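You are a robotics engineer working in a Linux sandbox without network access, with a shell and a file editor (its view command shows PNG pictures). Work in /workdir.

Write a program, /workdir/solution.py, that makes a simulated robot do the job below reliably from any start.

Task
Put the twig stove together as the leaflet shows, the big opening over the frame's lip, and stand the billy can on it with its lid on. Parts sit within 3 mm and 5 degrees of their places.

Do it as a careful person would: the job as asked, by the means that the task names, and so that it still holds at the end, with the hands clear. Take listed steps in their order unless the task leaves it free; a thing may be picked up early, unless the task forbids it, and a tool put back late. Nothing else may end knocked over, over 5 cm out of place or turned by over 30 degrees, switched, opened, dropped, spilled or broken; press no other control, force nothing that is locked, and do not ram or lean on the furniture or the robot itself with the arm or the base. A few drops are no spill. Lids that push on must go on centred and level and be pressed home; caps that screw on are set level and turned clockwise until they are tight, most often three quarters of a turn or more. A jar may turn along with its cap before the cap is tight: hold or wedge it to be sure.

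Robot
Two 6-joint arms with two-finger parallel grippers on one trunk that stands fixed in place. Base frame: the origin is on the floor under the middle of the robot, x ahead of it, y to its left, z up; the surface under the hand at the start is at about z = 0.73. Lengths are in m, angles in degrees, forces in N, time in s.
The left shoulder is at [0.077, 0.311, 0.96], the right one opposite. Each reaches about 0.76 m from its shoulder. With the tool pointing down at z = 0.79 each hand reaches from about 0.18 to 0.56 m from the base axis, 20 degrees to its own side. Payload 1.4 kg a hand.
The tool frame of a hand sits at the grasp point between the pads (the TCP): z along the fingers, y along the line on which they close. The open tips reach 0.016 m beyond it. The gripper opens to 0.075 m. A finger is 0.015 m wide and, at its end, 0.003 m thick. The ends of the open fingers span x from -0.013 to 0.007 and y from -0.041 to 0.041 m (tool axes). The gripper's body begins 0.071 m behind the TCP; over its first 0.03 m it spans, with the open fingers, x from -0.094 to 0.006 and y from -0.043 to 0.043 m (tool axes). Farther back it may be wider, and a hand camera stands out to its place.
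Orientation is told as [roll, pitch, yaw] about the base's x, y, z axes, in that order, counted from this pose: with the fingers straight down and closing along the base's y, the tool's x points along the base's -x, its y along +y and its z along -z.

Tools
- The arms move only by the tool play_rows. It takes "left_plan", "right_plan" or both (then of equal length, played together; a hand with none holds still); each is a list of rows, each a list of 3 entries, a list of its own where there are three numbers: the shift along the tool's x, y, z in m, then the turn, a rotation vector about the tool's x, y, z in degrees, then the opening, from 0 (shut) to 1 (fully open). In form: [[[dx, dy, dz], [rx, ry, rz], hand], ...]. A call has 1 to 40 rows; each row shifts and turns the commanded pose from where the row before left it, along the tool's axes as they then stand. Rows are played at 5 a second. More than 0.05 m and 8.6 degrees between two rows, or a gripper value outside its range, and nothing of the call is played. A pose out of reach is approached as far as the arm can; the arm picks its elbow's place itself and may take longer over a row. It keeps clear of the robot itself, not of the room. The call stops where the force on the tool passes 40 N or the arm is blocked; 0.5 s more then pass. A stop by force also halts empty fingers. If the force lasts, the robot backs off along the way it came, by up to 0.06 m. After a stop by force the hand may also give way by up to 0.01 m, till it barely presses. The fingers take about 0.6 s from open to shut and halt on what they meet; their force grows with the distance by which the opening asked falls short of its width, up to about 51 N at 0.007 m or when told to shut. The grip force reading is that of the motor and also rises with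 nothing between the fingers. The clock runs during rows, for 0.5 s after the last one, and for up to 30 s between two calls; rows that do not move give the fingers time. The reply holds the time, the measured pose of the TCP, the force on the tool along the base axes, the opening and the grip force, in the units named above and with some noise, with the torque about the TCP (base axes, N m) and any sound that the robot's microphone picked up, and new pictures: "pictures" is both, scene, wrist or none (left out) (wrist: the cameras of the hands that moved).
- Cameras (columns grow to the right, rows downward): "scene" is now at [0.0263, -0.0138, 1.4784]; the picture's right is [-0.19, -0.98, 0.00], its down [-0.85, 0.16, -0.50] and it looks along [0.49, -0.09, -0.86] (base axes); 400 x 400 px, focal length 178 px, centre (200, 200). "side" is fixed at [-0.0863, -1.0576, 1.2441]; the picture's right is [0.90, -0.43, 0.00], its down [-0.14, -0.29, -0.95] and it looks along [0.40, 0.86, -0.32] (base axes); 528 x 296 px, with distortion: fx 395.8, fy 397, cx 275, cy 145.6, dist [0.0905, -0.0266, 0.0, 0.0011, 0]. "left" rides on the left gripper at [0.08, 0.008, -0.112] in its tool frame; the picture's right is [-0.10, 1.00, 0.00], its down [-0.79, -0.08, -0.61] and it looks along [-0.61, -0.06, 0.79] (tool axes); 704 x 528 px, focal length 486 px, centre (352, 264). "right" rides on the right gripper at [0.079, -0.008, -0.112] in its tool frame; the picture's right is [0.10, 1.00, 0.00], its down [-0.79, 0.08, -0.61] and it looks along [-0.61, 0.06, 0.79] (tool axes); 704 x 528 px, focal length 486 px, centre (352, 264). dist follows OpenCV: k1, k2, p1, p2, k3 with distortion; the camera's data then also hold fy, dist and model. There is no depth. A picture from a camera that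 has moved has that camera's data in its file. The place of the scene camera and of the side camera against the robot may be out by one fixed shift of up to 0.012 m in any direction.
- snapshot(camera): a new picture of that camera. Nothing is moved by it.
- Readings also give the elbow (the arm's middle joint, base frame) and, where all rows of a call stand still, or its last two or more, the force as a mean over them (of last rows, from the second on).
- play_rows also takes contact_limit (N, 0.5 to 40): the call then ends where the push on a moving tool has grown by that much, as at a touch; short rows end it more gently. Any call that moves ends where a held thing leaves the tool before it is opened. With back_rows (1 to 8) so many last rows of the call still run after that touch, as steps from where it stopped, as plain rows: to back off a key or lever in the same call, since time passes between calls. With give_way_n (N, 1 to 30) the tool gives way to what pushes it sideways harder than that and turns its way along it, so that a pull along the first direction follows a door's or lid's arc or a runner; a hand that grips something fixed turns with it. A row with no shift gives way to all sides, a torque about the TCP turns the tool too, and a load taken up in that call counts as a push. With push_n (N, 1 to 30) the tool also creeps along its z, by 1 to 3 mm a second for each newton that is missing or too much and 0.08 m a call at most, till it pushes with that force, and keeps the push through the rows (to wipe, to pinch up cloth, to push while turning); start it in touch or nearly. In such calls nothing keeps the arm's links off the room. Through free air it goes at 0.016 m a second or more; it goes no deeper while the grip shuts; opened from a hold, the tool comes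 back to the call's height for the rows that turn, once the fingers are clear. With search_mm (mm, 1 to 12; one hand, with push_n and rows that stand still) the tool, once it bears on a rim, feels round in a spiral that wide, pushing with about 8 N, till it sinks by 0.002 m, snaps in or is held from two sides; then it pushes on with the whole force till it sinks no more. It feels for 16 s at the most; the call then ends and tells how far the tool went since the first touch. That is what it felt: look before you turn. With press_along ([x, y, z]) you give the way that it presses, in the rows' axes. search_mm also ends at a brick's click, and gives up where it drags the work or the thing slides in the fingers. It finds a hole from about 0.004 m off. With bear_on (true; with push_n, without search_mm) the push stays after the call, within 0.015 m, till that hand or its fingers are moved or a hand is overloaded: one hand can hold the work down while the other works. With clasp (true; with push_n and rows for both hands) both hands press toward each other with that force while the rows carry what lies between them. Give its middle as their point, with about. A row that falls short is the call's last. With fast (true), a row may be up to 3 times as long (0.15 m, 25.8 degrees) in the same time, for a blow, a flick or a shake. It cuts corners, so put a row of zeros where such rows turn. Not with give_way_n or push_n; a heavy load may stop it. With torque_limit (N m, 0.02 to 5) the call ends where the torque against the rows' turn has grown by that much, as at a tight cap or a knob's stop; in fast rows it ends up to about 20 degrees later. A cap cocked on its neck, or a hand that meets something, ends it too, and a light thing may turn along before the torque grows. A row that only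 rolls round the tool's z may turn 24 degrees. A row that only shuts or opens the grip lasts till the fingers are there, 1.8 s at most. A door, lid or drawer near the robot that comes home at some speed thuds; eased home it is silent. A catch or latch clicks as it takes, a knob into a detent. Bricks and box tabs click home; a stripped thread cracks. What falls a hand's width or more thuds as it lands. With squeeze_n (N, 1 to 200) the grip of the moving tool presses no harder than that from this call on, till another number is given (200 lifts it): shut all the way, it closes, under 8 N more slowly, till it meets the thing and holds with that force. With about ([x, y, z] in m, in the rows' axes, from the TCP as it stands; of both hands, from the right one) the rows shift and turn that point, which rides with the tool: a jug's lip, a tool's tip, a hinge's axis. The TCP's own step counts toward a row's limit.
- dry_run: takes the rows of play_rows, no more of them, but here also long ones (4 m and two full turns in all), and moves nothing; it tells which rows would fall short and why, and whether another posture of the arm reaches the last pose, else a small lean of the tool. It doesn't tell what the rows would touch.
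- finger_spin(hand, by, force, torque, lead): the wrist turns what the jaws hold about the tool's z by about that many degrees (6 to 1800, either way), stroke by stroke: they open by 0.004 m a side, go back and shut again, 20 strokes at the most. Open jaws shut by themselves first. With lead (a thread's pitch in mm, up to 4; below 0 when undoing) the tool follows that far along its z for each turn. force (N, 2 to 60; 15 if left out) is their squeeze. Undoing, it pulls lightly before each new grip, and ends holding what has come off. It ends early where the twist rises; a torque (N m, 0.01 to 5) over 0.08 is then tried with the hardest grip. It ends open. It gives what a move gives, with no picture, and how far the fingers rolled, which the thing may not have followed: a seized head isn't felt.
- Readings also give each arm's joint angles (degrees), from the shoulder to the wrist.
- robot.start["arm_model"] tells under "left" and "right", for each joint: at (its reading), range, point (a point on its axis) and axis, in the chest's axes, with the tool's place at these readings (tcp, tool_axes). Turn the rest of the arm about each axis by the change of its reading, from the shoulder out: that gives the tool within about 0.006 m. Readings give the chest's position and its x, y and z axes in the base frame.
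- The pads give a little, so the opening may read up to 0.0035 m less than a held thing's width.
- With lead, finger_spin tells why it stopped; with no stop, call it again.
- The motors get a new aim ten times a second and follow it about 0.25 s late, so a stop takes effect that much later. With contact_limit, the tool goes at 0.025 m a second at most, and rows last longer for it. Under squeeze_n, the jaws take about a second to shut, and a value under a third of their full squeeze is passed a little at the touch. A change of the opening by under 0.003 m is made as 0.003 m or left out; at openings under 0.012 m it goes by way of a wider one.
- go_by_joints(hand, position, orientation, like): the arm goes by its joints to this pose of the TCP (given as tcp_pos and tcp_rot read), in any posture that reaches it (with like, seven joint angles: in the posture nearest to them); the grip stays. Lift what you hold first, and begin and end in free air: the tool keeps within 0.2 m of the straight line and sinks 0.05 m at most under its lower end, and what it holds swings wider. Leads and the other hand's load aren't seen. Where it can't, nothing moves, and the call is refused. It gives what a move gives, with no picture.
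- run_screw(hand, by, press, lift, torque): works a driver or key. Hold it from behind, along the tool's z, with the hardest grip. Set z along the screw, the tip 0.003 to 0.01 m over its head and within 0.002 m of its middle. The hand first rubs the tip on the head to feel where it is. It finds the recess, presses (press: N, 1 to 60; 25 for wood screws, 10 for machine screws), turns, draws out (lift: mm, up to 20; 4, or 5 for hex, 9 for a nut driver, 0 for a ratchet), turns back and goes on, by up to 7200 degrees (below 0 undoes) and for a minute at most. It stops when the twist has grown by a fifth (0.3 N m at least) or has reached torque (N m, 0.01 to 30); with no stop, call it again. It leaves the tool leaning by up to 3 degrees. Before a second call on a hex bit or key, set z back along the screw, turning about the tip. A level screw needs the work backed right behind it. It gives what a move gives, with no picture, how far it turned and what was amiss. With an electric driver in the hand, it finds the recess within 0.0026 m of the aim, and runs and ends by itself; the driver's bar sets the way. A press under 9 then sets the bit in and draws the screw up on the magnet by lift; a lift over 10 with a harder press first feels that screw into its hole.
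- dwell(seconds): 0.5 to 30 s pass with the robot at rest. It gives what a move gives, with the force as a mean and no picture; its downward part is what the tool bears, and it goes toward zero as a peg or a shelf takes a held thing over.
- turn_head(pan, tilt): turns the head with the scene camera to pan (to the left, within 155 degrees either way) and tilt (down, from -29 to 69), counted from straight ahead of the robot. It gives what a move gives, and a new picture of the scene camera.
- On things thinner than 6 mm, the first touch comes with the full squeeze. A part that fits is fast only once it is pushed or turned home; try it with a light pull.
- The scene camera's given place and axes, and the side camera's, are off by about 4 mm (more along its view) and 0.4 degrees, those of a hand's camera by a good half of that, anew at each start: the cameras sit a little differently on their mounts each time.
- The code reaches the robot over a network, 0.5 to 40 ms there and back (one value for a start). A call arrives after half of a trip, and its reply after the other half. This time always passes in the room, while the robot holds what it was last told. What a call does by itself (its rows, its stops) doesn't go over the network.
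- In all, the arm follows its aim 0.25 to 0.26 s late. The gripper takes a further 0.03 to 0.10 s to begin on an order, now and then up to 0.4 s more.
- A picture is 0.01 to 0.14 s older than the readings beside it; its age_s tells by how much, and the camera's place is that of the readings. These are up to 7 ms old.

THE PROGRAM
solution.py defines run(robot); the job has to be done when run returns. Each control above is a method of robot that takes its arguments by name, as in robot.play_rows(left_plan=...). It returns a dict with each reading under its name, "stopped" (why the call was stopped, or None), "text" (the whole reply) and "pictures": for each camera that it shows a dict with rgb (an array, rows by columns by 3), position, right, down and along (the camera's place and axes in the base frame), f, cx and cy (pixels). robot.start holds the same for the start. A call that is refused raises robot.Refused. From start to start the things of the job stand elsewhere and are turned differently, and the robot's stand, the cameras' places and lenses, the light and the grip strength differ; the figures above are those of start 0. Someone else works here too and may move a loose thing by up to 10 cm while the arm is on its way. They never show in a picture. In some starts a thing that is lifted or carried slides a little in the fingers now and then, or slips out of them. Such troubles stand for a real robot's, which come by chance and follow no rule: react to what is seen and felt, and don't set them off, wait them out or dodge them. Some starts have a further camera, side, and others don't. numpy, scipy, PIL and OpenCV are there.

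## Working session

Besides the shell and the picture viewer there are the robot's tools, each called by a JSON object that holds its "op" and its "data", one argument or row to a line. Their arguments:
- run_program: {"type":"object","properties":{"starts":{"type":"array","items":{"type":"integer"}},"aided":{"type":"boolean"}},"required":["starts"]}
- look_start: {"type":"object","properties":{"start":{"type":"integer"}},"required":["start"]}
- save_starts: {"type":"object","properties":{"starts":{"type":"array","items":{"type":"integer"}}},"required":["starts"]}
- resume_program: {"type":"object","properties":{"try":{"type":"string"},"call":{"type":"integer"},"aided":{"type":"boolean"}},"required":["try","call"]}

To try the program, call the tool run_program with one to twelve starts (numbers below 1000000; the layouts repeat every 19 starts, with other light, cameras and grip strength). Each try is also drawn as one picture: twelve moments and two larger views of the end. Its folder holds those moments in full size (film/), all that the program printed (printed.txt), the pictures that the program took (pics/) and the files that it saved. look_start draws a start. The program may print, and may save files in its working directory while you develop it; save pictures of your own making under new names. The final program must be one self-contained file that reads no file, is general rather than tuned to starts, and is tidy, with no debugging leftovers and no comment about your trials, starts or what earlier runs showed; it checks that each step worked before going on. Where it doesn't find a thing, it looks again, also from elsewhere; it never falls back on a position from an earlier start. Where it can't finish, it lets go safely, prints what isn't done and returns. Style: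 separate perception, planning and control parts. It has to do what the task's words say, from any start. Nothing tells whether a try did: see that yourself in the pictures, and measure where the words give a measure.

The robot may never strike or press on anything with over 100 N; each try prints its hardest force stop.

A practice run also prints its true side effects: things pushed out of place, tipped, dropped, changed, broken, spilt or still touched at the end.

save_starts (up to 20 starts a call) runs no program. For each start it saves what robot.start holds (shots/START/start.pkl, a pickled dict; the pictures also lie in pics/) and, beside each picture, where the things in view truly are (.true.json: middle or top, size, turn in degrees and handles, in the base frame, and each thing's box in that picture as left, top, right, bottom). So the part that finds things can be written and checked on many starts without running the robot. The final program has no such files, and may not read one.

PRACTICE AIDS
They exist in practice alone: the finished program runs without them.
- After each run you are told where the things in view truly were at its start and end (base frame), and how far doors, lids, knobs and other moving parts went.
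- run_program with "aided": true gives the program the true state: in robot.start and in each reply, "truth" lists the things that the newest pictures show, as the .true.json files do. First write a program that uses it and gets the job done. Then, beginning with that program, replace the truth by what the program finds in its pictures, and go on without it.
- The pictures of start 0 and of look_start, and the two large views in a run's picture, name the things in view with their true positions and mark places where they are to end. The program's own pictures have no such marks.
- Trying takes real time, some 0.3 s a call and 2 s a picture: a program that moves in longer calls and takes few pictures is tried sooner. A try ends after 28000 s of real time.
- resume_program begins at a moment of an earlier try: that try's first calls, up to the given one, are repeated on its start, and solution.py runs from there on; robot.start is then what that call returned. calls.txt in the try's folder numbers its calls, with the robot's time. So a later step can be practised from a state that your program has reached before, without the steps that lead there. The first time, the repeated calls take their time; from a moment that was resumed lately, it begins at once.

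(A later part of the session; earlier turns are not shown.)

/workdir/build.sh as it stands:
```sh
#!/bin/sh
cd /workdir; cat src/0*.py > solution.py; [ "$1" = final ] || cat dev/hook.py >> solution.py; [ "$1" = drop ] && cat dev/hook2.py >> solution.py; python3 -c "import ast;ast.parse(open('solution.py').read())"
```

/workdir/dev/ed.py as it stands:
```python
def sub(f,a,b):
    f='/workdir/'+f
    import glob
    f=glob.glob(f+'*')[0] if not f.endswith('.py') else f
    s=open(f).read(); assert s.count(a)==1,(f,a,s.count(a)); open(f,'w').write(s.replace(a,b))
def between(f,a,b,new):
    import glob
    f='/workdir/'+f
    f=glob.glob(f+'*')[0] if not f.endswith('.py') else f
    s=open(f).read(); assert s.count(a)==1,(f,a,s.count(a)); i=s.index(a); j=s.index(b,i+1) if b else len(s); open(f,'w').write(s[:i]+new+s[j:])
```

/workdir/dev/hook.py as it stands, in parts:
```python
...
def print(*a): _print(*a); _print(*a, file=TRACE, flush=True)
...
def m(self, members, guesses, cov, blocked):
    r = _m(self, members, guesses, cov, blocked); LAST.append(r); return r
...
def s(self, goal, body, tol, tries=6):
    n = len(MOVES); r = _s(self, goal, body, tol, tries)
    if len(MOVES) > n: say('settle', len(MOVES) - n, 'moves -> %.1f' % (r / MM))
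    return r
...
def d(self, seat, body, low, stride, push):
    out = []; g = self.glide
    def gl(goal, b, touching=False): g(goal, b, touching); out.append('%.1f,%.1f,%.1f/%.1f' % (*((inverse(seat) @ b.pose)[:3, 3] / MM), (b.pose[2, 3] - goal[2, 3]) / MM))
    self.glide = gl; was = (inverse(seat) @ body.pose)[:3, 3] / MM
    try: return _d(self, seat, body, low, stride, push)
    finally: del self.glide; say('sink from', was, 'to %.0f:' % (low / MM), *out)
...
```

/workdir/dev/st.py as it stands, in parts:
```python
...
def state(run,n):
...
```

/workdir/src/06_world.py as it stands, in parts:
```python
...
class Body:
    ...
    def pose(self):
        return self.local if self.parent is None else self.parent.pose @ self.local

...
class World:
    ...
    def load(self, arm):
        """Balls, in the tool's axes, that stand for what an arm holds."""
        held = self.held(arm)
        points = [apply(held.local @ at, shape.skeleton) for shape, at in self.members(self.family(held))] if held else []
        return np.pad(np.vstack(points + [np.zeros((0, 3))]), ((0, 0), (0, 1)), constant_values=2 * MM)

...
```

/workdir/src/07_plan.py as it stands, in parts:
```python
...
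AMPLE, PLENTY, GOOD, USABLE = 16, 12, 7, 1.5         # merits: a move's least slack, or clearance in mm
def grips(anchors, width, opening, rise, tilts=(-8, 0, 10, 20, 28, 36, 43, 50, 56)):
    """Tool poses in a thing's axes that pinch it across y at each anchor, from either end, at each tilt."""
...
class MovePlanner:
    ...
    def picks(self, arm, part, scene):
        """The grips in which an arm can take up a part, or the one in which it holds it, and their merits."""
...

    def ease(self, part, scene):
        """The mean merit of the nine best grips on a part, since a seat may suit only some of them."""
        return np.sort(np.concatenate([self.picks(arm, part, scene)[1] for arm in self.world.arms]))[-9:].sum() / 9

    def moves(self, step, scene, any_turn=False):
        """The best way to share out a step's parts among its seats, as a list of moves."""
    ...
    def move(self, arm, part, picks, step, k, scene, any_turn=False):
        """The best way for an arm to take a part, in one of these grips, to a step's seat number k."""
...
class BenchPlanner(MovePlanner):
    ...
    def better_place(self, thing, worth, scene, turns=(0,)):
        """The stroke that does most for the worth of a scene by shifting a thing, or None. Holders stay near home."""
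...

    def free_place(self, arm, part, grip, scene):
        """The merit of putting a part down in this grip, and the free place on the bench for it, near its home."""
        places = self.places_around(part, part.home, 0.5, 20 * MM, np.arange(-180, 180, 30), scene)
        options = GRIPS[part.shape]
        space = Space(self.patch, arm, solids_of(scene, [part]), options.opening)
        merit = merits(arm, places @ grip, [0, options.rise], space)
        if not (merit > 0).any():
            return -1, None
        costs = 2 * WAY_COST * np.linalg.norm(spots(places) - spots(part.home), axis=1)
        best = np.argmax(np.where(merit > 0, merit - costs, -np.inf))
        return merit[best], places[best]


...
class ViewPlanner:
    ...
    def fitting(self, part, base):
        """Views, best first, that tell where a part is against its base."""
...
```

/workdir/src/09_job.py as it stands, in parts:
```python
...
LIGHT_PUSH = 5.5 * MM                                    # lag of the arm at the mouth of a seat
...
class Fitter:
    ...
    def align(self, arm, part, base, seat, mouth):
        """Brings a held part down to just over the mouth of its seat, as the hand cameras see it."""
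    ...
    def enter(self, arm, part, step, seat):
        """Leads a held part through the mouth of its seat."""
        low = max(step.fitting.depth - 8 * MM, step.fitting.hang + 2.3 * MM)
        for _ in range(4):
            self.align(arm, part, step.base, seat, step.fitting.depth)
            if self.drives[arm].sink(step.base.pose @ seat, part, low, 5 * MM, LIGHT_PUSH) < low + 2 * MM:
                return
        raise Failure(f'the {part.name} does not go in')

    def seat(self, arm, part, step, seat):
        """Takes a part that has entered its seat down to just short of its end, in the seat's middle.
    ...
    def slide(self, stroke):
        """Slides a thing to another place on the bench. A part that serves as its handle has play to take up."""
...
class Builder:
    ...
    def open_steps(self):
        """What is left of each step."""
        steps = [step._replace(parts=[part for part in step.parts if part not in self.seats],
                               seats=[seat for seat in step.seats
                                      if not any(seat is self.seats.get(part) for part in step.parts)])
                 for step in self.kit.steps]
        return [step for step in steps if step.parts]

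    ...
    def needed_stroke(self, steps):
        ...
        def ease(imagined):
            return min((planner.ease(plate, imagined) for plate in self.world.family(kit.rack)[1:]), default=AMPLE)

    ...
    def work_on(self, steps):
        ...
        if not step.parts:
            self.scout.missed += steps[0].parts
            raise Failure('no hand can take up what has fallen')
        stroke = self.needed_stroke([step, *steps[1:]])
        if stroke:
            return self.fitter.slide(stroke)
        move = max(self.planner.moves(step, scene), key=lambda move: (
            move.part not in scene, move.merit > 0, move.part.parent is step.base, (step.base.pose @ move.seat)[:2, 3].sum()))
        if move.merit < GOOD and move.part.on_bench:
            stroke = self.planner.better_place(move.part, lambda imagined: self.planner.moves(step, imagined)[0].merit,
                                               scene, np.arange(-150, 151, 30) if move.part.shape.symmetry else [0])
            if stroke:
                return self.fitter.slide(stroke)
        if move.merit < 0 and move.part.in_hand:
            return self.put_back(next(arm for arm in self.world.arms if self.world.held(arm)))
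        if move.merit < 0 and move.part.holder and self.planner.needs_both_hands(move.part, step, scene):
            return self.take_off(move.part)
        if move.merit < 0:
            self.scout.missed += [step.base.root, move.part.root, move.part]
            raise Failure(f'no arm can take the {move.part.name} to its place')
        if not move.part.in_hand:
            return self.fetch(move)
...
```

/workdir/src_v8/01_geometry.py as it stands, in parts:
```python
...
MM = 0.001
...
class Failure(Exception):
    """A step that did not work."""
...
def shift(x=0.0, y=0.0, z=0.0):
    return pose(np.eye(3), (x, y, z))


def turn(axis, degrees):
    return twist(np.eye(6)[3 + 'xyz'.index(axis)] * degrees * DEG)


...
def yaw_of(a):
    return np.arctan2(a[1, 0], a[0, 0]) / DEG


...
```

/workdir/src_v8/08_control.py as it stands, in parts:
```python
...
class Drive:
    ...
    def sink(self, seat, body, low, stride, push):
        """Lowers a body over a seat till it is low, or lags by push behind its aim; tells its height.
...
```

```bash
cd /workdir/dev; cat > e.py <<'E'
from ed import *
sub('src/07_','''    def ease(self, part, scene):
        """The mean merit of the nine best grips on a part, since a seat may suit only some of them."""
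        return np.sort(np.concatenate([self.picks(arm, part, scene)[1] for arm in self.world.arms]))[-9:].sum() / 9
''','''    def ease(self, part, scene, count):
        """The mean merit of so many of the best grips on a part, since a seat may suit only some of them."""
        return np.sort(np.concatenate([self.picks(arm, part, scene)[1] for arm in self.world.arms]))[-count:].sum() / count
''')
sub('src/07_','''    def free_place(self, arm, part, grip, scene):''','''    def nearer_place(self, move, step, scene):
        """A stroke that makes a loose part's move easier. If none makes it possible, one that offers more grips."""
        turns = np.arange(-150, 151, 30) if move.part.shape.symmetry else [0]
        stroke = self.better_place(move.part, lambda imagined: self.moves(step, imagined)[0].merit, scene, turns)
        if stroke is None and move.merit < 0:
            return self.better_place(move.part, lambda imagined: self.ease(move.part, imagined, 60), scene)
        return stroke

    def free_place(self, arm, part, grip, scene):''')
sub('src/09_','planner.ease(plate, imagined)','planner.ease(plate, imagined, 9)')
between('src/09_','''        if move.merit < GOOD and move.part.on_bench:''','''        if move.merit < 0 and move.part.in_hand:''','''        stroke = self.planner.nearer_place(move, step, scene) if move.merit < GOOD and move.part.on_bench else None
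        if stroke:
            return self.fitter.slide(stroke)
''')
between('src/09_','''        """Leads a held part through the mouth of its seat."""''','''        raise Failure(f'the {part.name} does not go in')''','''        """Leads a held part through the mouth of its seat. If it keeps meeting the rim, it is tried a little aside."""
        low = max(step.fitting.depth - 8 * MM, step.fitting.hang + 2.3 * MM)
        for aside in (0, 0, 2 * MM, -2 * MM):
            aim = seat @ shift(y=aside)
            self.align(arm, part, step.base, aim, step.fitting.depth)
            if self.drives[arm].sink(step.base.pose @ aim, part, low, 5 * MM, LIGHT_PUSH) < low + 2 * MM:
                return
''')
E
python3 e.py; cd ..; ./build.sh; cd dev; cat > t14.py <<'E'
from st import *
B,r=state(sys.argv[1],int(sys.argv[2]));W,K,P=B.world,B.kit,B.planner
step=B.open_steps()[0];part=step.parts[0]
for k in range(4):
    scene=W.scene();move=P.moves(step,scene)[0];print('move',move.merit,part.pose[:2,3],yaw_of(part.pose))
    if move.merit>GOOD: break
    t=time.time();s=P.nearer_place(move,step,scene);print(time.time()-t)
    if not s: break
    print('stroke',s.merit);part.local=s.goal
E
sed -i '1a import time' t14.py; (export OMP_NUM_THREADS=1; timeout 500 python3 t14.py 035_start130 108); cat rb.py | head -20
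```

```text
move -87.08921632935791 [ 0.7339 -0.139 ] -134.11761996668727
1.8526287078857422
stroke 9.728
move -67.16001022762838 [ 0.6939 -0.099 ] -134.11761996668727
1.2713069915771484
stroke 8.530618244188734
move 9.728 [ 0.6539 -0.099 ] -164.11761996668727
from lib import *
SH={'frame':FRAME,'lid':LID,'billy can':CAN,'plate holder':RACK,'bar rest':REST,'grate':GRATE,'feed plate':FEED_PLATE,'vent plate':VENT_PLATE,'pot bar':BAR}
NAMES={'frame':'stove frame','grate':'fire grate','lid':'billy lid'}
CEN={'frame':(0,-18,50),'billy can':(20.5,0,34),'grate':(0,0,18.8),'lid':(0,0,15),'pot bar':(0,0,9),'plate holder':(0,0,11),'bar rest':(0,0,7.8)}
def cen(t): return np.array(CEN.get(t.name,(0,0,50)))*MM
ST=pickle.load(open('/workdir/shots/0/start.pkl','rb'))
def rebuild(r):
    pic={**r['pic'],'rgb':cv2.imdecode(r['pic']['rgb'],1)}
    arms=[Arm(h,rd(ST,h),ST['pictures'][h]) for h in(LEFT,RIGHT)];T=[]
    for nm,p,lost in r['poses']:
        t=Thing(nm,SH[nm],None);t.local=p;t.lost=lost;T.append(t)
    W=World(arms,T)
    for k,(a,q,tool) in enumerate(zip(arms,r['joints'],r['tools'])):
        a.joints=q;a.pose=forward(a.side,q).tool;a.tool.local=inverse(a.pose)@tool;a.opening=r.get('openings',[.1,.1])[k]
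    arm=arms[r['side']==RIGHT];arm.opening=r['opening'];arm.mount=r['mount'];arm.lens=pic;arm.camera.local=inverse(arm.tool.pose)@r['cam']
    return W,arm,Photo(pic,free_view(pic,arm.mount,arm.opening))
def true_of(r,t):
    c=[x for x in r['truth'] or [] if x['name']==NAMES.get(t.name,t.name)]
    return min(c,key=lambda x:np.linalg.norm(x['centre']-apply(t.pose,cen(t)))) if c else None
```

{"op": "run_program", "data": {
  "starts": [132,140,141,142,143,144,145,146,147,148,149,150],
  "aided": true
}}

```text
start 132: the program ran to its end; ended at 1510 s after 783 calls; force stops 0; side effects: none; picture: runs/039_start132/film.png
truly, at the start (base frame, m): stove frame middle [0.579, 0.037, 0.78], turned 63.0 degrees; fire grate middle [0.393, -0.081, 0.749], turned -100.0 degrees; feed plate middle [0.455, 0.227, 0.786], turned -67.0 degrees; vent plate middle [0.501, 0.247, 0.786], turned -67.0 degrees; vent plate middle [0.547, 0.267, 0.786], turned -67.0 degrees; vent plate middle [0.593, 0.287, 0.786], turned -67.0 degrees; pot bar middle [0.359, 0.076, 0.747], turned -86.0 degrees; pot bar middle [0.401, 0.078, 0.747], turned -86.0 degrees; billy can middle [0.538, -0.236, 0.764], turned 87.0 degrees; billy lid middle [0.395, -0.232, 0.745], turned -56.0 degrees; flower head middle [0.357, 0.46, 0.738], turned -95.0 degrees; flower head middle [0.357, 0.525, 0.738], turned -86.0 degrees; flower head middle [0.42, 0.46, 0.738], turned -86.0 degrees; flower head middle [0.42, 0.525, 0.738], turned 93.0 degrees; flower head middle [0.483, 0.46, 0.738], turned 93.0 degrees; flower head middle [0.483, 0.525, 0.738], turned -95.0 degrees
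truly, at the end (base frame, m): stove frame middle [0.528, 0.04, 0.78], turned 100.0 degrees; fire grate middle [0.51, 0.035, 0.761], turned -80.0 degrees; feed plate middle [0.561, 0.046, 0.792], turned -80.0 degrees; vent plate middle [0.52, -0.015, 0.792], turned 10.0 degrees; vent plate middle [0.501, 0.087, 0.792], turned 10.0 degrees; vent plate middle [0.459, 0.028, 0.792], turned -80.0 degrees; pot bar middle [0.487, 0.031, 0.843], turned -80.0 degrees; pot bar middle [0.534, 0.041, 0.843], turned -80.0 degrees; billy can middle [0.507, 0.056, 0.892], turned 100.0 degrees; billy lid middle [0.512, 0.037, 0.934], turned 45.0 degrees; flower head middle [0.357, 0.46, 0.738], turned -95.0 degrees; flower head middle [0.357, 0.525, 0.738], turned -86.0 degrees; flower head middle [0.42, 0.46, 0.738], turned -86.0 degrees; drier end middle [0.592, 0.442, 0.828], turned -90.0 degrees; drier end middle [0.592, 0.498, 0.828], turned 90.0 degrees; cell tray middle [0.405, 0.665, 0.739], turned -92.0 degrees
The stove is built.

start 140: the program ran to its end; ended at 882 s after 473 calls; force stops 0; side effects: none; picture: runs/039_start140/film.png
truly, at the start (base frame, m): stove frame middle [0.528, 0.004, 0.78], turned -146.0 degrees; fire grate middle [0.431, -0.194, 0.749], turned -66.0 degrees; feed plate middle [0.425, 0.195, 0.786], turned -87.0 degrees; vent plate middle [0.475, 0.198, 0.786], turned -87.0 degrees; vent plate middle [0.525, 0.2, 0.786], turned -87.0 degrees; vent plate middle [0.575, 0.203, 0.786], turned -87.0 degrees; pot bar middle [0.305, 0.003, 0.747], turned -79.0 degrees; pot bar middle [0.346, 0.012, 0.747], turned -79.0 degrees; billy can middle [0.589, -0.193, 0.764], turned 174.0 degrees; billy lid middle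 [0.44, -0.324, 0.745], turned 5.0 degrees; bar rest middle [0.325, 0.008, 0.738], turned -79.0 degrees; flower head middle [0.307, 0.475, 0.738], turned -86.0 degrees; flower head middle [0.307, 0.41, 0.738], turned -95.0 degrees; flower head middle [0.37, 0.475, 0.738], turned 93.0 degrees; flower head middle [0.37, 0.41, 0.738], turned -86.0 degrees; cell tray middle [0.355, 0.615, 0.739], turned -92.0 degrees
truly, at the end (base frame, m): stove frame middle [0.451, 0.029, 0.78], turned -171.0 degrees; fire grate middle [0.454, 0.011, 0.761], turned 9.0 degrees; feed plate middle [0.446, 0.063, 0.792], turned 9.0 degrees; vent plate middle [0.403, 0.003, 0.792], turned -81.0 degrees; vent plate middle [0.462, -0.04, 0.792], turned 9.0 degrees; vent plate middle [0.506, 0.02, 0.792], turned -81.0 degrees; pot bar middle [0.459, -0.012, 0.843], turned -171.0 degrees; pot bar middle [0.45, 0.036, 0.843], turned -171.0 degrees; billy can middle [0.434, 0.008, 0.892], turned -171.0 degrees; billy lid middle [0.455, 0.012, 0.934], turned 130.0 degrees; flower head middle [0.307, 0.41, 0.738], turned -95.0 degrees; flower head middle [0.307, 0.475, 0.738], turned -86.0 degrees; flower head middle [0.37, 0.41, 0.738], turned -86.0 degrees; flower head middle [0.37, 0.475, 0.738], turned 93.0 degrees; flower head middle [0.433, 0.41, 0.738], turned 93.0 degrees; drier end middle [0.542, 0.448, 0.828], turned 90.0 degrees
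Setback: the right arm was stopped (stopped in row 18 (right hand): the held thing left the tool; the commanded pose is now the measured one).
The stove is built.

start 141: the program ran to its end; ended at 765 s after 436 calls; force stops 0; side effects: none; picture: runs/039_start141/film.png
truly, at the start (base frame, m): stove frame middle [0.493, 0.111, 0.78], turned -88.0 degrees; fire grate middle [0.361, -0.056, 0.749], turned -21.0 degrees; feed plate middle [0.371, 0.32, 0.786], turned -101.0 degrees; vent plate middle [0.421, 0.311, 0.786], turned -101.0 degrees; vent plate middle [0.47, 0.302, 0.786], turned -101.0 degrees; vent plate middle [0.519, 0.292, 0.786], turned -101.0 degrees; pot bar middle [0.323, 0.147, 0.747], turned -107.0 degrees; pot bar middle [0.363, 0.134, 0.747], turned -107.0 degrees; billy can middle [0.496, -0.14, 0.764], turned 80.0 degrees; billy lid middle [0.359, -0.212, 0.745], turned 77.0 degrees; bar rest middle [0.343, 0.14, 0.738], turned -107.0 degrees; plate holder middle [0.447, 0.306, 0.741], turned -101.0 degrees; flower head middle [0.307, 0.51, 0.738], turned -95.0 degrees; flower head middle [0.37, 0.51, 0.738], turned -86.0 degrees; drier end middle [0.542, 0.492, 0.828], turned -90.0 degrees; flower head middle [0.433, 0.51, 0.738], turned 93.0 degrees
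truly, at the end (base frame, m): stove frame middle [0.494, 0.111, 0.78], turned -88.0 degrees; fire grate middle [0.512, 0.113, 0.761], turned 92.0 degrees; feed plate middle [0.46, 0.109, 0.792], turned 92.0 degrees; vent plate middle [0.563, 0.113, 0.792], turned 92.0 degrees; vent plate middle [0.514, 0.06, 0.792], turned -178.0 degrees; vent plate middle [0.51, 0.164, 0.792], turned 2.0 degrees; pot bar middle [0.535, 0.111, 0.843], turned -88.0 degrees; pot bar middle [0.487, 0.112, 0.843], turned -88.0 degrees; billy can middle [0.513, 0.09, 0.892], turned -87.0 degrees; billy lid middle [0.511, 0.112, 0.934], turned 52.0 degrees; flower head middle [0.307, 0.51, 0.738], turned -95.0 degrees; flower head middle [0.37, 0.51, 0.738], turned -86.0 degrees; flower head middle [0.307, 0.575, 0.738], turned -86.0 degrees; flower head middle [0.433, 0.51, 0.738], turned 93.0 degrees; flower head middle [0.37, 0.575, 0.738], turned 93.0 degrees; drier end middle [0.542, 0.492, 0.828], turned -90.0 degrees
The stove is built.

start 142: the program ran to its end; ended at 773 s after 388 calls; force stops 0; side effects: none; picture: runs/039_start142/film.png
truly, at the start (base frame, m): stove frame middle [0.499, -0.004, 0.78], turned -87.0 degrees; fire grate middle [0.356, -0.158, 0.749], turned 22.0 degrees; feed plate middle [0.408, 0.182, 0.786], turned -81.0 degrees; vent plate middle [0.458, 0.19, 0.786], turned -81.0 degrees; vent plate middle [0.507, 0.198, 0.786], turned -81.0 degrees; vent plate middle [0.556, 0.205, 0.786], turned -81.0 degrees; pot bar middle [0.305, 0.164, 0.747], turned -96.0 degrees; pot bar middle [0.346, 0.159, 0.747], turned -96.0 degrees; billy can middle [0.524, -0.159, 0.764], turned 18.0 degrees; billy lid middle [0.392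, -0.325, 0.745], turned 114.0 degrees; flower head middle [0.307, 0.46, 0.738], turned -95.0 degrees; flower head middle [0.307, 0.525, 0.738], turned -86.0 degrees; flower head middle [0.37, 0.46, 0.738], turned -86.0 degrees; flower head middle [0.37, 0.525, 0.738], turned 93.0 degrees; flower head middle [0.433, 0.46, 0.738], turned 93.0 degrees; flower head middle [0.433, 0.525, 0.738], turned -95.0 degrees
truly, at the end (base frame, m): stove frame middle [0.499, -0.004, 0.78], turned -87.0 degrees; fire grate middle [0.517, -0.003, 0.761], turned -87.0 degrees; feed plate middle [0.466, -0.005, 0.792], turned -87.0 degrees; vent plate middle [0.514, 0.049, 0.792], turned 3.0 degrees; vent plate middle [0.57, 0.0, 0.792], turned -87.0 degrees; vent plate middle [0.52, -0.054, 0.792], turned 3.0 degrees; pot bar middle [0.541, -0.002, 0.843], turned -87.0 degrees; pot bar middle [0.493, -0.003, 0.843], turned -87.0 degrees; billy can middle [0.517, -0.022, 0.892], turned -87.0 degrees; billy lid middle [0.516, 0.0, 0.934], turned 147.0 degrees; flower head middle [0.307, 0.46, 0.738], turned -95.0 degrees; flower head middle [0.307, 0.525, 0.738], turned -86.0 degrees; flower head middle [0.37, 0.46, 0.738], turned -86.0 degrees; flower head middle [0.37, 0.525, 0.738], turned 93.0 degrees; flower head middle [0.433, 0.46, 0.738], turned 93.0 degrees; flower head middle [0.433, 0.525, 0.738], turned -95.0 degrees
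The stove is built.

start 143: the program ran to its end; ended at 1252 s after 669 calls; force stops 0; side effects: none; picture: runs/039_start143/film.png
truly, at the start (base frame, m): stove frame middle [0.582, -0.027, 0.78], turned 27.0 degrees; fire grate middle [0.369, -0.161, 0.749], turned -81.0 degrees; feed plate middle [0.379, 0.176, 0.786], turned -82.0 degrees; vent plate middle [0.429, 0.183, 0.786], turned -82.0 degrees; vent plate middle [0.478, 0.19, 0.786], turned -82.0 degrees; vent plate middle [0.528, 0.196, 0.786], turned -82.0 degrees; pot bar middle [0.386, -0.017, 0.747], turned -91.0 degrees; pot bar middle [0.428, -0.018, 0.747], turned -91.0 degrees; billy can middle [0.505, -0.258, 0.764], turned -92.0 degrees; billy lid middle [0.375, -0.319, 0.745], turned 33.0 degrees; flower head middle [0.357, 0.475, 0.738], turned -86.0 degrees; flower head middle [0.357, 0.41, 0.738], turned -95.0 degrees; bar rest middle [0.407, -0.017, 0.738], turned -91.0 degrees; flower head middle [0.42, 0.475, 0.738], turned 93.0 degrees; flower head middle [0.42, 0.41, 0.738], turned -86.0 degrees; cell tray middle [0.405, 0.615, 0.739], turned -92.0 degrees
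truly, at the end (base frame, m): stove frame middle [0.536, 0.039, 0.78], turned 98.0 degrees; fire grate middle [0.519, 0.037, 0.761], turned -82.0 degrees; feed plate middle [0.569, 0.044, 0.792], turned -82.0 degrees; vent plate middle [0.525, -0.015, 0.792], turned 8.0 degrees; vent plate middle [0.511, 0.088, 0.792], turned 8.0 degrees; vent plate middle [0.467, 0.03, 0.792], turned -82.0 degrees; pot bar middle [0.541, 0.038, 0.843], turned -82.0 degrees; pot bar middle [0.494, 0.033, 0.843], turned -82.0 degrees; billy can middle [0.515, 0.058, 0.892], turned 99.0 degrees; billy lid middle [0.518, 0.037, 0.934], turned 18.0 degrees; flower head middle [0.357, 0.41, 0.738], turned -95.0 degrees; flower head middle [0.357, 0.475, 0.738], turned -86.0 degrees; flower head middle [0.42, 0.41, 0.738], turned -86.0 degrees; flower head middle [0.42, 0.475, 0.738], turned 93.0 degrees; flower head middle [0.483, 0.41, 0.738], turned 93.0 degrees; flower head middle [0.483, 0.475, 0.738], turned -95.0 degrees
Setback: the billy can is not seated.
Setback: the right arm was stopped (stopped in row 13 (right hand): the held thing left the tool; the commanded pose is now the measured one).
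The stove is built.

start 144: the program ran to its end; ended at 779 s after 427 calls; force stops 0; side effects: none; picture: runs/039_start144/film.png
truly, at the start (base frame, m): stove frame middle [0.496, -0.041, 0.78], turned -81.0 degrees; fire grate middle [0.408, -0.24, 0.749], turned 116.0 degrees; feed plate middle [0.4, 0.176, 0.786], turned -105.0 degrees; vent plate middle [0.449, 0.164, 0.786], turned -105.0 degrees; vent plate middle [0.497, 0.151, 0.786], turned -105.0 degrees; vent plate middle [0.545, 0.138, 0.786], turned -105.0 degrees; pot bar middle [0.289, -0.013, 0.747], turned -78.0 degrees; pot bar middle [0.33, -0.004, 0.747], turned -78.0 degrees; billy can middle [0.545, -0.239, 0.764], turned -84.0 degrees; billy lid middle [0.377, -0.385, 0.745], turned 169.0 degrees; flower head middle [0.307, 0.425, 0.738], turned -86.0 degrees; flower head middle [0.307, 0.36, 0.738], turned -95.0 degrees; flower head middle [0.37, 0.425, 0.738], turned 93.0 degrees; cell tray middle [0.355, 0.565, 0.739], turned -92.0 degrees; flower head middle [0.37, 0.36, 0.738], turned -86.0 degrees; bar rest middle [0.309, -0.009, 0.738], turned -78.0 degrees
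truly, at the end (base frame, m): stove frame middle [0.484, -0.042, 0.78], turned -94.0 degrees; fire grate middle [0.502, -0.044, 0.761], turned 86.0 degrees; feed plate middle [0.45, -0.04, 0.792], turned -94.0 degrees; vent plate middle [0.554, -0.047, 0.792], turned -94.0 degrees; vent plate middle [0.506, 0.009, 0.792], turned -4.0 degrees; vent plate middle [0.499, -0.096, 0.792], turned 176.0 degrees; pot bar middle [0.526, -0.046, 0.843], turned -94.0 degrees; pot bar middle [0.478, -0.042, 0.843], turned -94.0 degrees; billy can middle [0.499, -0.064, 0.892], turned -95.0 degrees; billy lid middle [0.5, -0.043, 0.934], turned -167.0 degrees; flower head middle [0.307, 0.425, 0.738], turned -86.0 degrees; flower head middle [0.307, 0.36, 0.738], turned -95.0 degrees; flower head middle [0.37, 0.425, 0.738], turned 93.0 degrees; flower head middle [0.37, 0.36, 0.738], turned -86.0 degrees; flower head middle [0.433, 0.425, 0.738], turned -95.0 degrees; cell tray middle [0.355, 0.565, 0.739], turned -92.0 degrees
The stove is built.

start 145: the program ran to its end; ended at 791 s after 435 calls; force stops 0; side effects: none; picture: runs/039_start145/film.png
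truly, at the start (base frame, m): stove frame middle [0.544, -0.051, 0.78], turned -72.0 degrees; fire grate middle [0.354, -0.134, 0.749], turned 152.0 degrees; feed plate middle [0.44, 0.14, 0.786], turned -64.0 degrees; vent plate middle [0.485, 0.162, 0.786], turned -64.0 degrees; vent plate middle [0.531, 0.184, 0.786], turned -64.0 degrees; vent plate middle [0.576, 0.205, 0.786], turned -64.0 degrees; pot bar middle [0.298, 0.09, 0.747], turned -103.0 degrees; pot bar middle [0.338, 0.081, 0.747], turned -103.0 degrees; billy can middle [0.523, -0.274, 0.764], turned -79.0 degrees; billy lid middle [0.37, -0.295, 0.745], turned 128.0 degrees; bar rest middle [0.318, 0.086, 0.738], turned -103.0 degrees; plate holder middle [0.51, 0.174, 0.741], turned -64.0 degrees; flower head middle [0.307, 0.41, 0.738], turned -95.0 degrees; flower head middle [0.37, 0.41, 0.738], turned -86.0 degrees; drier end middle [0.542, 0.392, 0.828], turned -90.0 degrees; flower head middle [0.433, 0.41, 0.738], turned 93.0 degrees
truly, at the end (base frame, m): stove frame middle [0.436, -0.004, 0.78], turned -87.0 degrees; fire grate middle [0.453, -0.003, 0.761], turned 93.0 degrees; feed plate middle [0.401, -0.006, 0.792], turned -87.0 degrees; vent plate middle [0.506, -0.001, 0.792], turned -87.0 degrees; vent plate middle [0.456, -0.055, 0.792], turned 3.0 degrees; vent plate middle [0.451, 0.048, 0.792], turned 3.0 degrees; pot bar middle [0.43, -0.005, 0.843], turned -87.0 degrees; pot bar middle [0.477, -0.002, 0.843], turned -87.0 degrees; billy can middle [0.454, -0.023, 0.892], turned -88.0 degrees; billy lid middle [0.453, -0.003, 0.934], turned -80.0 degrees; flower head middle [0.307, 0.41, 0.738], turned -95.0 degrees; flower head middle [0.307, 0.475, 0.738], turned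 -86.0 degrees; flower head middle [0.37, 0.41, 0.738], turned -86.0 degrees; flower head middle [0.37, 0.475, 0.738], turned 93.0 degrees; flower head middle [0.433, 0.41, 0.738], turned 93.0 degrees; flower head middle [0.433, 0.475, 0.738], turned -95.0 degrees
Setback: the frame is not where it was.
The stove is built.

start 146: the program ran to its end; ended at 817 s after 429 calls; force stops 0; side effects: none; picture: runs/039_start146/film.png
truly, at the start (base frame, m): stove frame middle [0.519, -0.082, 0.78], turned -97.0 degrees; fire grate middle [0.395, -0.232, 0.749], turned 79.0 degrees; feed plate middle [0.399, 0.199, 0.786], turned -125.0 degrees; vent plate middle [0.44, 0.171, 0.786], turned -125.0 degrees; vent plate middle [0.481, 0.142, 0.786], turned -125.0 degrees; vent plate middle [0.522, 0.114, 0.786], turned -125.0 degrees; pot bar middle [0.353, -0.058, 0.747], turned -84.0 degrees; pot bar middle [0.395, -0.053, 0.747], turned -84.0 degrees; billy can middle [0.571, -0.268, 0.764], turned -1.0 degrees; billy lid middle [0.408, -0.371, 0.745], turned -146.0 degrees; flower head middle [0.357, 0.425, 0.738], turned -86.0 degrees; flower head middle [0.357, 0.36, 0.738], turned -95.0 degrees; flower head middle [0.42, 0.425, 0.738], turned 93.0 degrees; bar rest middle [0.374, -0.056, 0.738], turned -84.0 degrees; flower head middle [0.42, 0.36, 0.738], turned -86.0 degrees; cell tray middle [0.405, 0.565, 0.739], turned -92.0 degrees
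truly, at the end (base frame, m): stove frame middle [0.491, -0.121, 0.78], turned -109.0 degrees; fire grate middle [0.507, -0.126, 0.761], turned 71.0 degrees; feed plate middle [0.458, -0.11, 0.792], turned -109.0 degrees; vent plate middle [0.491, -0.176, 0.792], turned 161.0 degrees; vent plate middle [0.557, -0.144, 0.792], turned -109.0 degrees; vent plate middle [0.525, -0.078, 0.792], turned 161.0 degrees; pot bar middle [0.531, -0.134, 0.843], turned -109.0 degrees; pot bar middle [0.485, -0.12, 0.843], turned -109.0 degrees; billy can middle [0.5, -0.146, 0.892], turned -110.0 degrees; billy lid middle [0.506, -0.126, 0.934], turned -114.0 degrees; flower head middle [0.357, 0.425, 0.738], turned -86.0 degrees; flower head middle [0.357, 0.36, 0.738], turned -95.0 degrees; flower head middle [0.42, 0.425, 0.738], turned 93.0 degrees; flower head middle [0.42, 0.36, 0.738], turned -86.0 degrees; cell tray middle [0.405, 0.565, 0.739], turned -92.0 degrees; flower head middle [0.483, 0.36, 0.738], turned 93.0 degrees
The stove is built.

start 147: the program ran to its end; ended at 820 s after 457 calls; force stops 1, the hardest at 40 N; side effects: none; picture: runs/039_start147/film.png
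truly, at the start (base frame, m): stove frame middle [0.499, -0.038, 0.78], turned -87.0 degrees; fire grate middle [0.324, -0.148, 0.749], turned 137.0 degrees; feed plate middle [0.465, 0.185, 0.786], turned -67.0 degrees; vent plate middle [0.512, 0.204, 0.786], turned -67.0 degrees; vent plate middle [0.558, 0.223, 0.786], turned -67.0 degrees; vent plate middle [0.604, 0.242, 0.786], turned -67.0 degrees; pot bar middle [0.315, 0.027, 0.747], turned -86.0 degrees; pot bar middle [0.357, 0.03, 0.747], turned -86.0 degrees; billy can middle [0.519, -0.189, 0.764], turned -154.0 degrees; billy lid middle [0.342, -0.303, 0.745], turned -123.0 degrees; bar rest middle [0.336, 0.028, 0.738], turned -86.0 degrees; plate holder middle [0.537, 0.214, 0.741], turned -67.0 degrees; flower head middle [0.307, 0.41, 0.738], turned -95.0 degrees; flower head middle [0.37, 0.41, 0.738], turned -86.0 degrees; drier end middle [0.542, 0.392, 0.828], turned -90.0 degrees; flower head middle [0.433, 0.41, 0.738], turned 93.0 degrees
truly, at the end (base frame, m): stove frame middle [0.473, -0.004, 0.78], turned -76.0 degrees; fire grate middle [0.49, 0.001, 0.761], turned 104.0 degrees; feed plate middle [0.44, -0.012, 0.792], turned -76.0 degrees; vent plate middle [0.503, -0.05, 0.792], turned 14.0 degrees; vent plate middle [0.541, 0.013, 0.792], turned -76.0 degrees; vent plate middle [0.478, 0.052, 0.792], turned 14.0 degrees; pot bar middle [0.514, 0.007, 0.843], turned -76.0 degrees; pot bar middle [0.468, -0.005, 0.843], turned -76.0 degrees; billy can middle [0.495, -0.019, 0.892], turned -77.0 degrees; billy lid middle [0.492, 0.001, 0.934], turned -60.0 degrees; flower head middle [0.307, 0.41, 0.738], turned -95.0 degrees; flower head middle [0.307, 0.475, 0.738], turned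 -86.0 degrees; flower head middle [0.37, 0.475, 0.738], turned 93.0 degrees; flower head middle [0.433, 0.475, 0.738], turned -95.0 degrees; drier end middle [0.542, 0.448, 0.828], turned 90.0 degrees; drier end middle [0.542, 0.392, 0.828], turned -90.0 degrees
Setback: the right arm was stopped (stopped in row 1 (right hand): the force on the tool passed its limit at 40 N (the readings are from after the stop); the commanded pose is now the measured one).
The stove is built.

start 148: the program ran to its end; ended at 1838 s after 892 calls; force stops 0; side effects: none; picture: runs/039_start148/film.png
truly, at the start (base frame, m): stove frame middle [0.64, -0.028, 0.78], turned -71.0 degrees; fire grate middle [0.543, -0.188, 0.749], turned -83.0 degrees; feed plate middle [0.409, 0.166, 0.786], turned -73.0 degrees; vent plate middle [0.456, 0.181, 0.786], turned -73.0 degrees; vent plate middle [0.504, 0.195, 0.786], turned -73.0 degrees; vent plate middle [0.552, 0.21, 0.786], turned -73.0 degrees; pot bar middle [0.456, 0.008, 0.747], turned -98.0 degrees; pot bar middle [0.497, 0.003, 0.747], turned -98.0 degrees; billy can middle [0.662, -0.198, 0.764], turned -89.0 degrees; billy lid middle [0.397, -0.282, 0.745], turned 20.0 degrees; flower head middle [0.407, 0.475, 0.738], turned -86.0 degrees; flower head middle [0.407, 0.41, 0.738], turned -95.0 degrees; bar rest middle [0.476, 0.005, 0.738], turned -98.0 degrees; flower head middle [0.47, 0.475, 0.738], turned 93.0 degrees; flower head middle [0.47, 0.41, 0.738], turned -86.0 degrees; cell tray middle [0.455, 0.615, 0.739], turned -92.0 degrees
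truly, at the end (base frame, m): stove frame middle [0.42, -0.129, 0.78], turned 2.0 degrees; fire grate middle [0.42, -0.111, 0.761], turned 2.0 degrees; feed plate middle [0.421, -0.163, 0.792], turned -178.0 degrees; vent plate middle [0.471, -0.109, 0.792], turned -88.0 degrees; vent plate middle [0.417, -0.059, 0.792], turned 2.0 degrees; vent plate middle [0.368, -0.114, 0.792], turned -88.0 degrees; pot bar middle [0.419, -0.136, 0.843], turned 2.0 degrees; pot bar middle [0.417, -0.088, 0.843], turned 2.0 degrees; billy can middle [0.439, -0.11, 0.892], turned 3.0 degrees; billy lid middle [0.418, -0.111, 0.934], turned 22.0 degrees; flower head middle [0.407, 0.41, 0.738], turned -95.0 degrees; flower head middle [0.407, 0.475, 0.738], turned -86.0 degrees; flower head middle [0.47, 0.41, 0.738], turned -86.0 degrees; flower head middle [0.47, 0.475, 0.738], turned 93.0 degrees; flower head middle [0.533, 0.41, 0.738], turned 93.0 degrees; flower head middle [0.533, 0.475, 0.738], turned -95.0 degrees
The stove is built.

start 149: the program ran to its end; ended at 1193 s after 600 calls; force stops 0; side effects: none; picture: runs/039_start149/film.png
truly, at the start (base frame, m): stove frame middle [0.648, 0.09, 0.78], turned -84.0 degrees; fire grate middle [0.478, -0.074, 0.749], turned -50.0 degrees; feed plate middle [0.446, 0.271, 0.786], turned -83.0 degrees; vent plate middle [0.495, 0.277, 0.786], turned -83.0 degrees; vent plate middle [0.545, 0.283, 0.786], turned -83.0 degrees; vent plate middle [0.595, 0.289, 0.786], turned -83.0 degrees; pot bar middle [0.414, 0.115, 0.747], turned -102.0 degrees; pot bar middle [0.455, 0.106, 0.747], turned -102.0 degrees; billy can middle [0.671, -0.091, 0.764], turned -136.0 degrees; billy lid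 middle [0.509, -0.219, 0.745], turned 87.0 degrees; flower head middle [0.407, 0.51, 0.738], turned -95.0 degrees; flower head middle [0.407, 0.575, 0.738], turned -86.0 degrees; flower head middle [0.47, 0.51, 0.738], turned -86.0 degrees; flower head middle [0.47, 0.575, 0.738], turned 93.0 degrees; flower head middle [0.533, 0.51, 0.738], turned 93.0 degrees; flower head middle [0.533, 0.575, 0.738], turned -95.0 degrees
truly, at the end (base frame, m): stove frame middle [0.511, -0.028, 0.78], turned 98.0 degrees; fire grate middle [0.493, -0.031, 0.761], turned -82.0 degrees; feed plate middle [0.545, -0.024, 0.792], turned -82.0 degrees; vent plate middle [0.487, 0.02, 0.792], turned 8.0 degrees; vent plate middle [0.5, -0.082, 0.792], turned 8.0 degrees; vent plate middle [0.442, -0.038, 0.792], turned -82.0 degrees; pot bar middle [0.469, -0.036, 0.843], turned -83.0 degrees; pot bar middle [0.518, -0.029, 0.843], turned -82.0 degrees; billy can middle [0.492, -0.01, 0.892], turned 99.0 degrees; billy lid middle [0.495, -0.031, 0.934], turned 129.0 degrees; flower head middle [0.407, 0.51, 0.738], turned -95.0 degrees; flower head middle [0.407, 0.575, 0.738], turned -86.0 degrees; flower head middle [0.47, 0.51, 0.738], turned -86.0 degrees; flower head middle [0.533, 0.51, 0.738], turned 93.0 degrees; plate holder middle [0.518, 0.253, 0.741], turned -75.0 degrees; drier end middle [0.642, 0.492, 0.828], turned -90.0 degrees
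Setback: the left arm was stopped (stopped in row 7 (left hand): the held thing left the tool; the commanded pose is now the measured one).
Setback: the left arm was stopped (stopped in row 3 (left hand): the arm was blocked (hand on something outside); the commanded pose is now the measured one).
Setback: the left arm does not reach that far.
Setback: the feed plate is not where it was.
Setback: the left arm was stopped (stopped in row 3 (left hand): the arm was blocked; the commanded pose is now the measured one).
Setback: the left arm was stopped (stopped in row 4 (left hand): the arm was blocked; the commanded pose is now the measured one).
Setback: the left arm was stopped (stopped in row 2 (left hand): the arm was blocked (hand on something outside); the commanded pose is now the measured one).
The stove is built.

start 150: the program ran to its end; ended at 788 s after 417 calls; force stops 0; side effects: none; picture: runs/039_start150/film.png
truly, at the start (base frame, m): stove frame middle [0.514, -0.027, 0.78], turned 178.0 degrees; fire grate middle [0.347, -0.188, 0.749], turned 27.0 degrees; feed plate middle [0.374, 0.141, 0.786], turned -79.0 degrees; vent plate middle [0.423, 0.151, 0.786], turned -79.0 degrees; vent plate middle [0.472, 0.161, 0.786], turned -79.0 degrees; vent plate middle [0.521, 0.171, 0.786], turned -79.0 degrees; pot bar middle [0.309, -0.035, 0.747], turned -61.0 degrees; pot bar middle [0.346, -0.015, 0.747], turned -61.0 degrees; billy can middle [0.511, -0.207, 0.764], turned 79.0 degrees; billy lid middle [0.327, -0.355, 0.745], turned -79.0 degrees; flower head middle [0.307, 0.425, 0.738], turned -86.0 degrees; flower head middle [0.37, 0.425, 0.738], turned 93.0 degrees; flower head middle [0.307, 0.36, 0.738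], turned -95.0 degrees; bar rest middle [0.327, -0.025, 0.738], turned -61.0 degrees; cell tray middle [0.355, 0.565, 0.739], turned -92.0 degrees; flower head middle [0.37, 0.36, 0.738], turned -86.0 degrees
truly, at the end (base frame, m): stove frame middle [0.485, 0.018, 0.78], turned 117.0 degrees; fire grate middle [0.468, 0.01, 0.761], turned 118.0 degrees; feed plate middle [0.515, 0.033, 0.792], turned -63.0 degrees; vent plate middle [0.493, -0.037, 0.792], turned -153.0 degrees; vent plate middle [0.445, 0.056, 0.792], turned 27.0 degrees; vent plate middle [0.423, -0.014, 0.792], turned -63.0 degrees; pot bar middle [0.491, 0.02, 0.843], turned -63.0 degrees; pot bar middle [0.448, -0.002, 0.843], turned -63.0 degrees; billy can middle [0.459, 0.028, 0.892], turned 117.0 degrees; billy lid middle [0.468, 0.01, 0.934], turned -2.0 degrees; flower head middle [0.307, 0.425, 0.738], turned -86.0 degrees; flower head middle [0.307, 0.36, 0.738], turned -95.0 degrees; flower head middle [0.37, 0.425, 0.738], turned 93.0 degrees; flower head middle [0.37, 0.36, 0.738], turned -86.0 degrees; flower head middle [0.433, 0.425, 0.738], turned -95.0 degrees; flower head middle [0.433, 0.36, 0.738], turned 93.0 degrees
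The stove is built.
```

```bash
cd /workdir/dev; cat > endchk.py <<'E'
"""End poses from the 'truly, at the end' lines (stdin or a file): worst offset per part in mm, and turn."""
import re,sys,numpy as np
def R(a): a=np.radians(a);return np.array([[np.cos(a),-np.sin(a),0],[np.sin(a),np.cos(a),0],[0,0,1]])
def check(items):
    g=lambda n:[(np.array(c)*1000,y) for m,c,y in items if m==n]
    (fc,fy),=g('stove frame');O=fc-R(fy)@[0,-18,50];loc=lambda c:R(fy).T@(c-O);out=[]
    def one(name,n,seats,per):
        for c,y in g(n):
            l=loc(c);s,a=min(seats,key=lambda s:np.linalg.norm(l-s[0]));out.append((name,np.linalg.norm(l-s),(y-fy-a+per/2)%per-per/2))
    one('grate','fire grate',[((0,0,30.8),0)],180);one('feed','feed plate',[((0,-52,62),0)],180)
    one('vent','vent plate',[((52,0,62),90),((0,52,62),0),((-52,0,62),90)],180);one('bar','pot bar',[((0,24,113),0),((0,-24,113),0)],180)
    (cc,cy),=g('billy can');C=cc-R(cy)@[20.5,0,34];out.append(('can',np.linalg.norm(loc(C)-(0,0,128)),(cy-fy+180)%360-180))
    (lc,_),=g('billy lid');out.append(('lid',np.linalg.norm(lc-C-(0,0,76)),0))
    return out
def parse(l): return [(m.strip(),eval(c),float(y)) for m,c,y in re.findall(r'([a-z ]+?) middle (\[.*?\]), turned (-?[\d.]+)',l)]
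if __name__=='__main__':
    for l in open(sys.argv[1]):
        if l.strip():
            o=check(parse(l));print(l.split()[0],len(o),'parts, worst %.1f mm %.0f deg |'%(max(x[1] for x in o),max(abs(x[2]) for x in o)),' '.join('%s %.1f'%x[:2] for x in o))
E
cat > t15.py <<'E'
from st import *
import endchk,glob
for run in sorted(glob.glob('/workdir/runs/%s_start*'%sys.argv[1])):
    L,M=mont.load(run.split('/')[-1]);T=[r['truth'] for r in L if 'n' in r and r['truth']]
    for t in T[::-1]:
        try: o=endchk.check([(x['name'],x['centre'],x['yaw']) for x in t])
        except ValueError: continue
        if len(o)==9: print(run[-3:],'worst %.1f mm %.0f deg |'%(max(x[1] for x in o),max(abs(x[2]) for x in o)),' '.join('%s %.1f'%x[:2] for x in o),'tilts',max(x['tilt'] for x in t if x['name'] in('pot bar','billy can','billy lid','fire grate','feed plate','vent plate')));break
E
python3 t15.py 039
```

```text
132 worst 1.9 mm 0 deg | grate 1.9 feed 0.5 vent 1.0 vent 1.1 vent 0.2 bar 1.7 bar 0.1 can 1.1 lid 1.9 tilts 1
140 worst 1.5 mm 0 deg | grate 0.4 feed 0.5 vent 0.6 vent 0.1 vent 1.0 bar 1.5 bar 1.1 can 0.4 lid 1.1 tilts 1
141 worst 1.8 mm 1 deg | grate 1.4 feed 0.8 vent 1.1 vent 0.4 vent 0.4 bar 1.8 bar 1.6 can 1.2 lid 1.8 tilts 1
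142 worst 1.9 mm 0 deg | grate 0.2 feed 1.2 vent 0.3 vent 1.1 vent 1.0 bar 0.2 bar 1.3 can 1.9 lid 1.5 tilts 2
143 worst 2.1 mm 1 deg | grate 1.0 feed 0.7 vent 0.4 vent 0.1 vent 0.8 bar 2.1 bar 0.4 can 1.3 lid 0.8 tilts 0
144 worst 1.2 mm 1 deg | grate 0.8 feed 0.4 vent 0.2 vent 0.6 vent 1.1 bar 1.1 bar 0.4 can 1.2 lid 1.0 tilts 2
145 worst 1.1 mm 1 deg | grate 1.0 feed 1.1 vent 0.7 vent 0.7 vent 0.9 bar 0.7 bar 1.0 can 0.9 lid 0.6 tilts 1
146 worst 1.3 mm 1 deg | grate 1.3 feed 0.9 vent 0.1 vent 0.3 vent 0.3 bar 0.7 bar 1.0 can 1.0 lid 1.3 tilts 2
147 worst 1.6 mm 1 deg | grate 0.8 feed 0.2 vent 0.1 vent 0.1 vent 1.2 bar 0.9 bar 0.9 can 0.6 lid 1.6 tilts 0
148 worst 1.8 mm 1 deg | grate 0.7 feed 0.2 vent 0.4 vent 0.6 vent 1.3 bar 1.6 bar 1.8 can 0.8 lid 0.5 tilts 2
149 worst 2.2 mm 1 deg | grate 0.6 feed 0.8 vent 1.5 vent 0.4 vent 0.4 bar 2.2 bar 2.1 can 2.0 lid 0.8 tilts 2
150 worst 1.0 mm 1 deg | grate 1.0 feed 0.5 vent 0.7 vent 0.4 vent 0.4 bar 1.0 bar 1.0 can 0.7 lid 0.4 tilts 2
```

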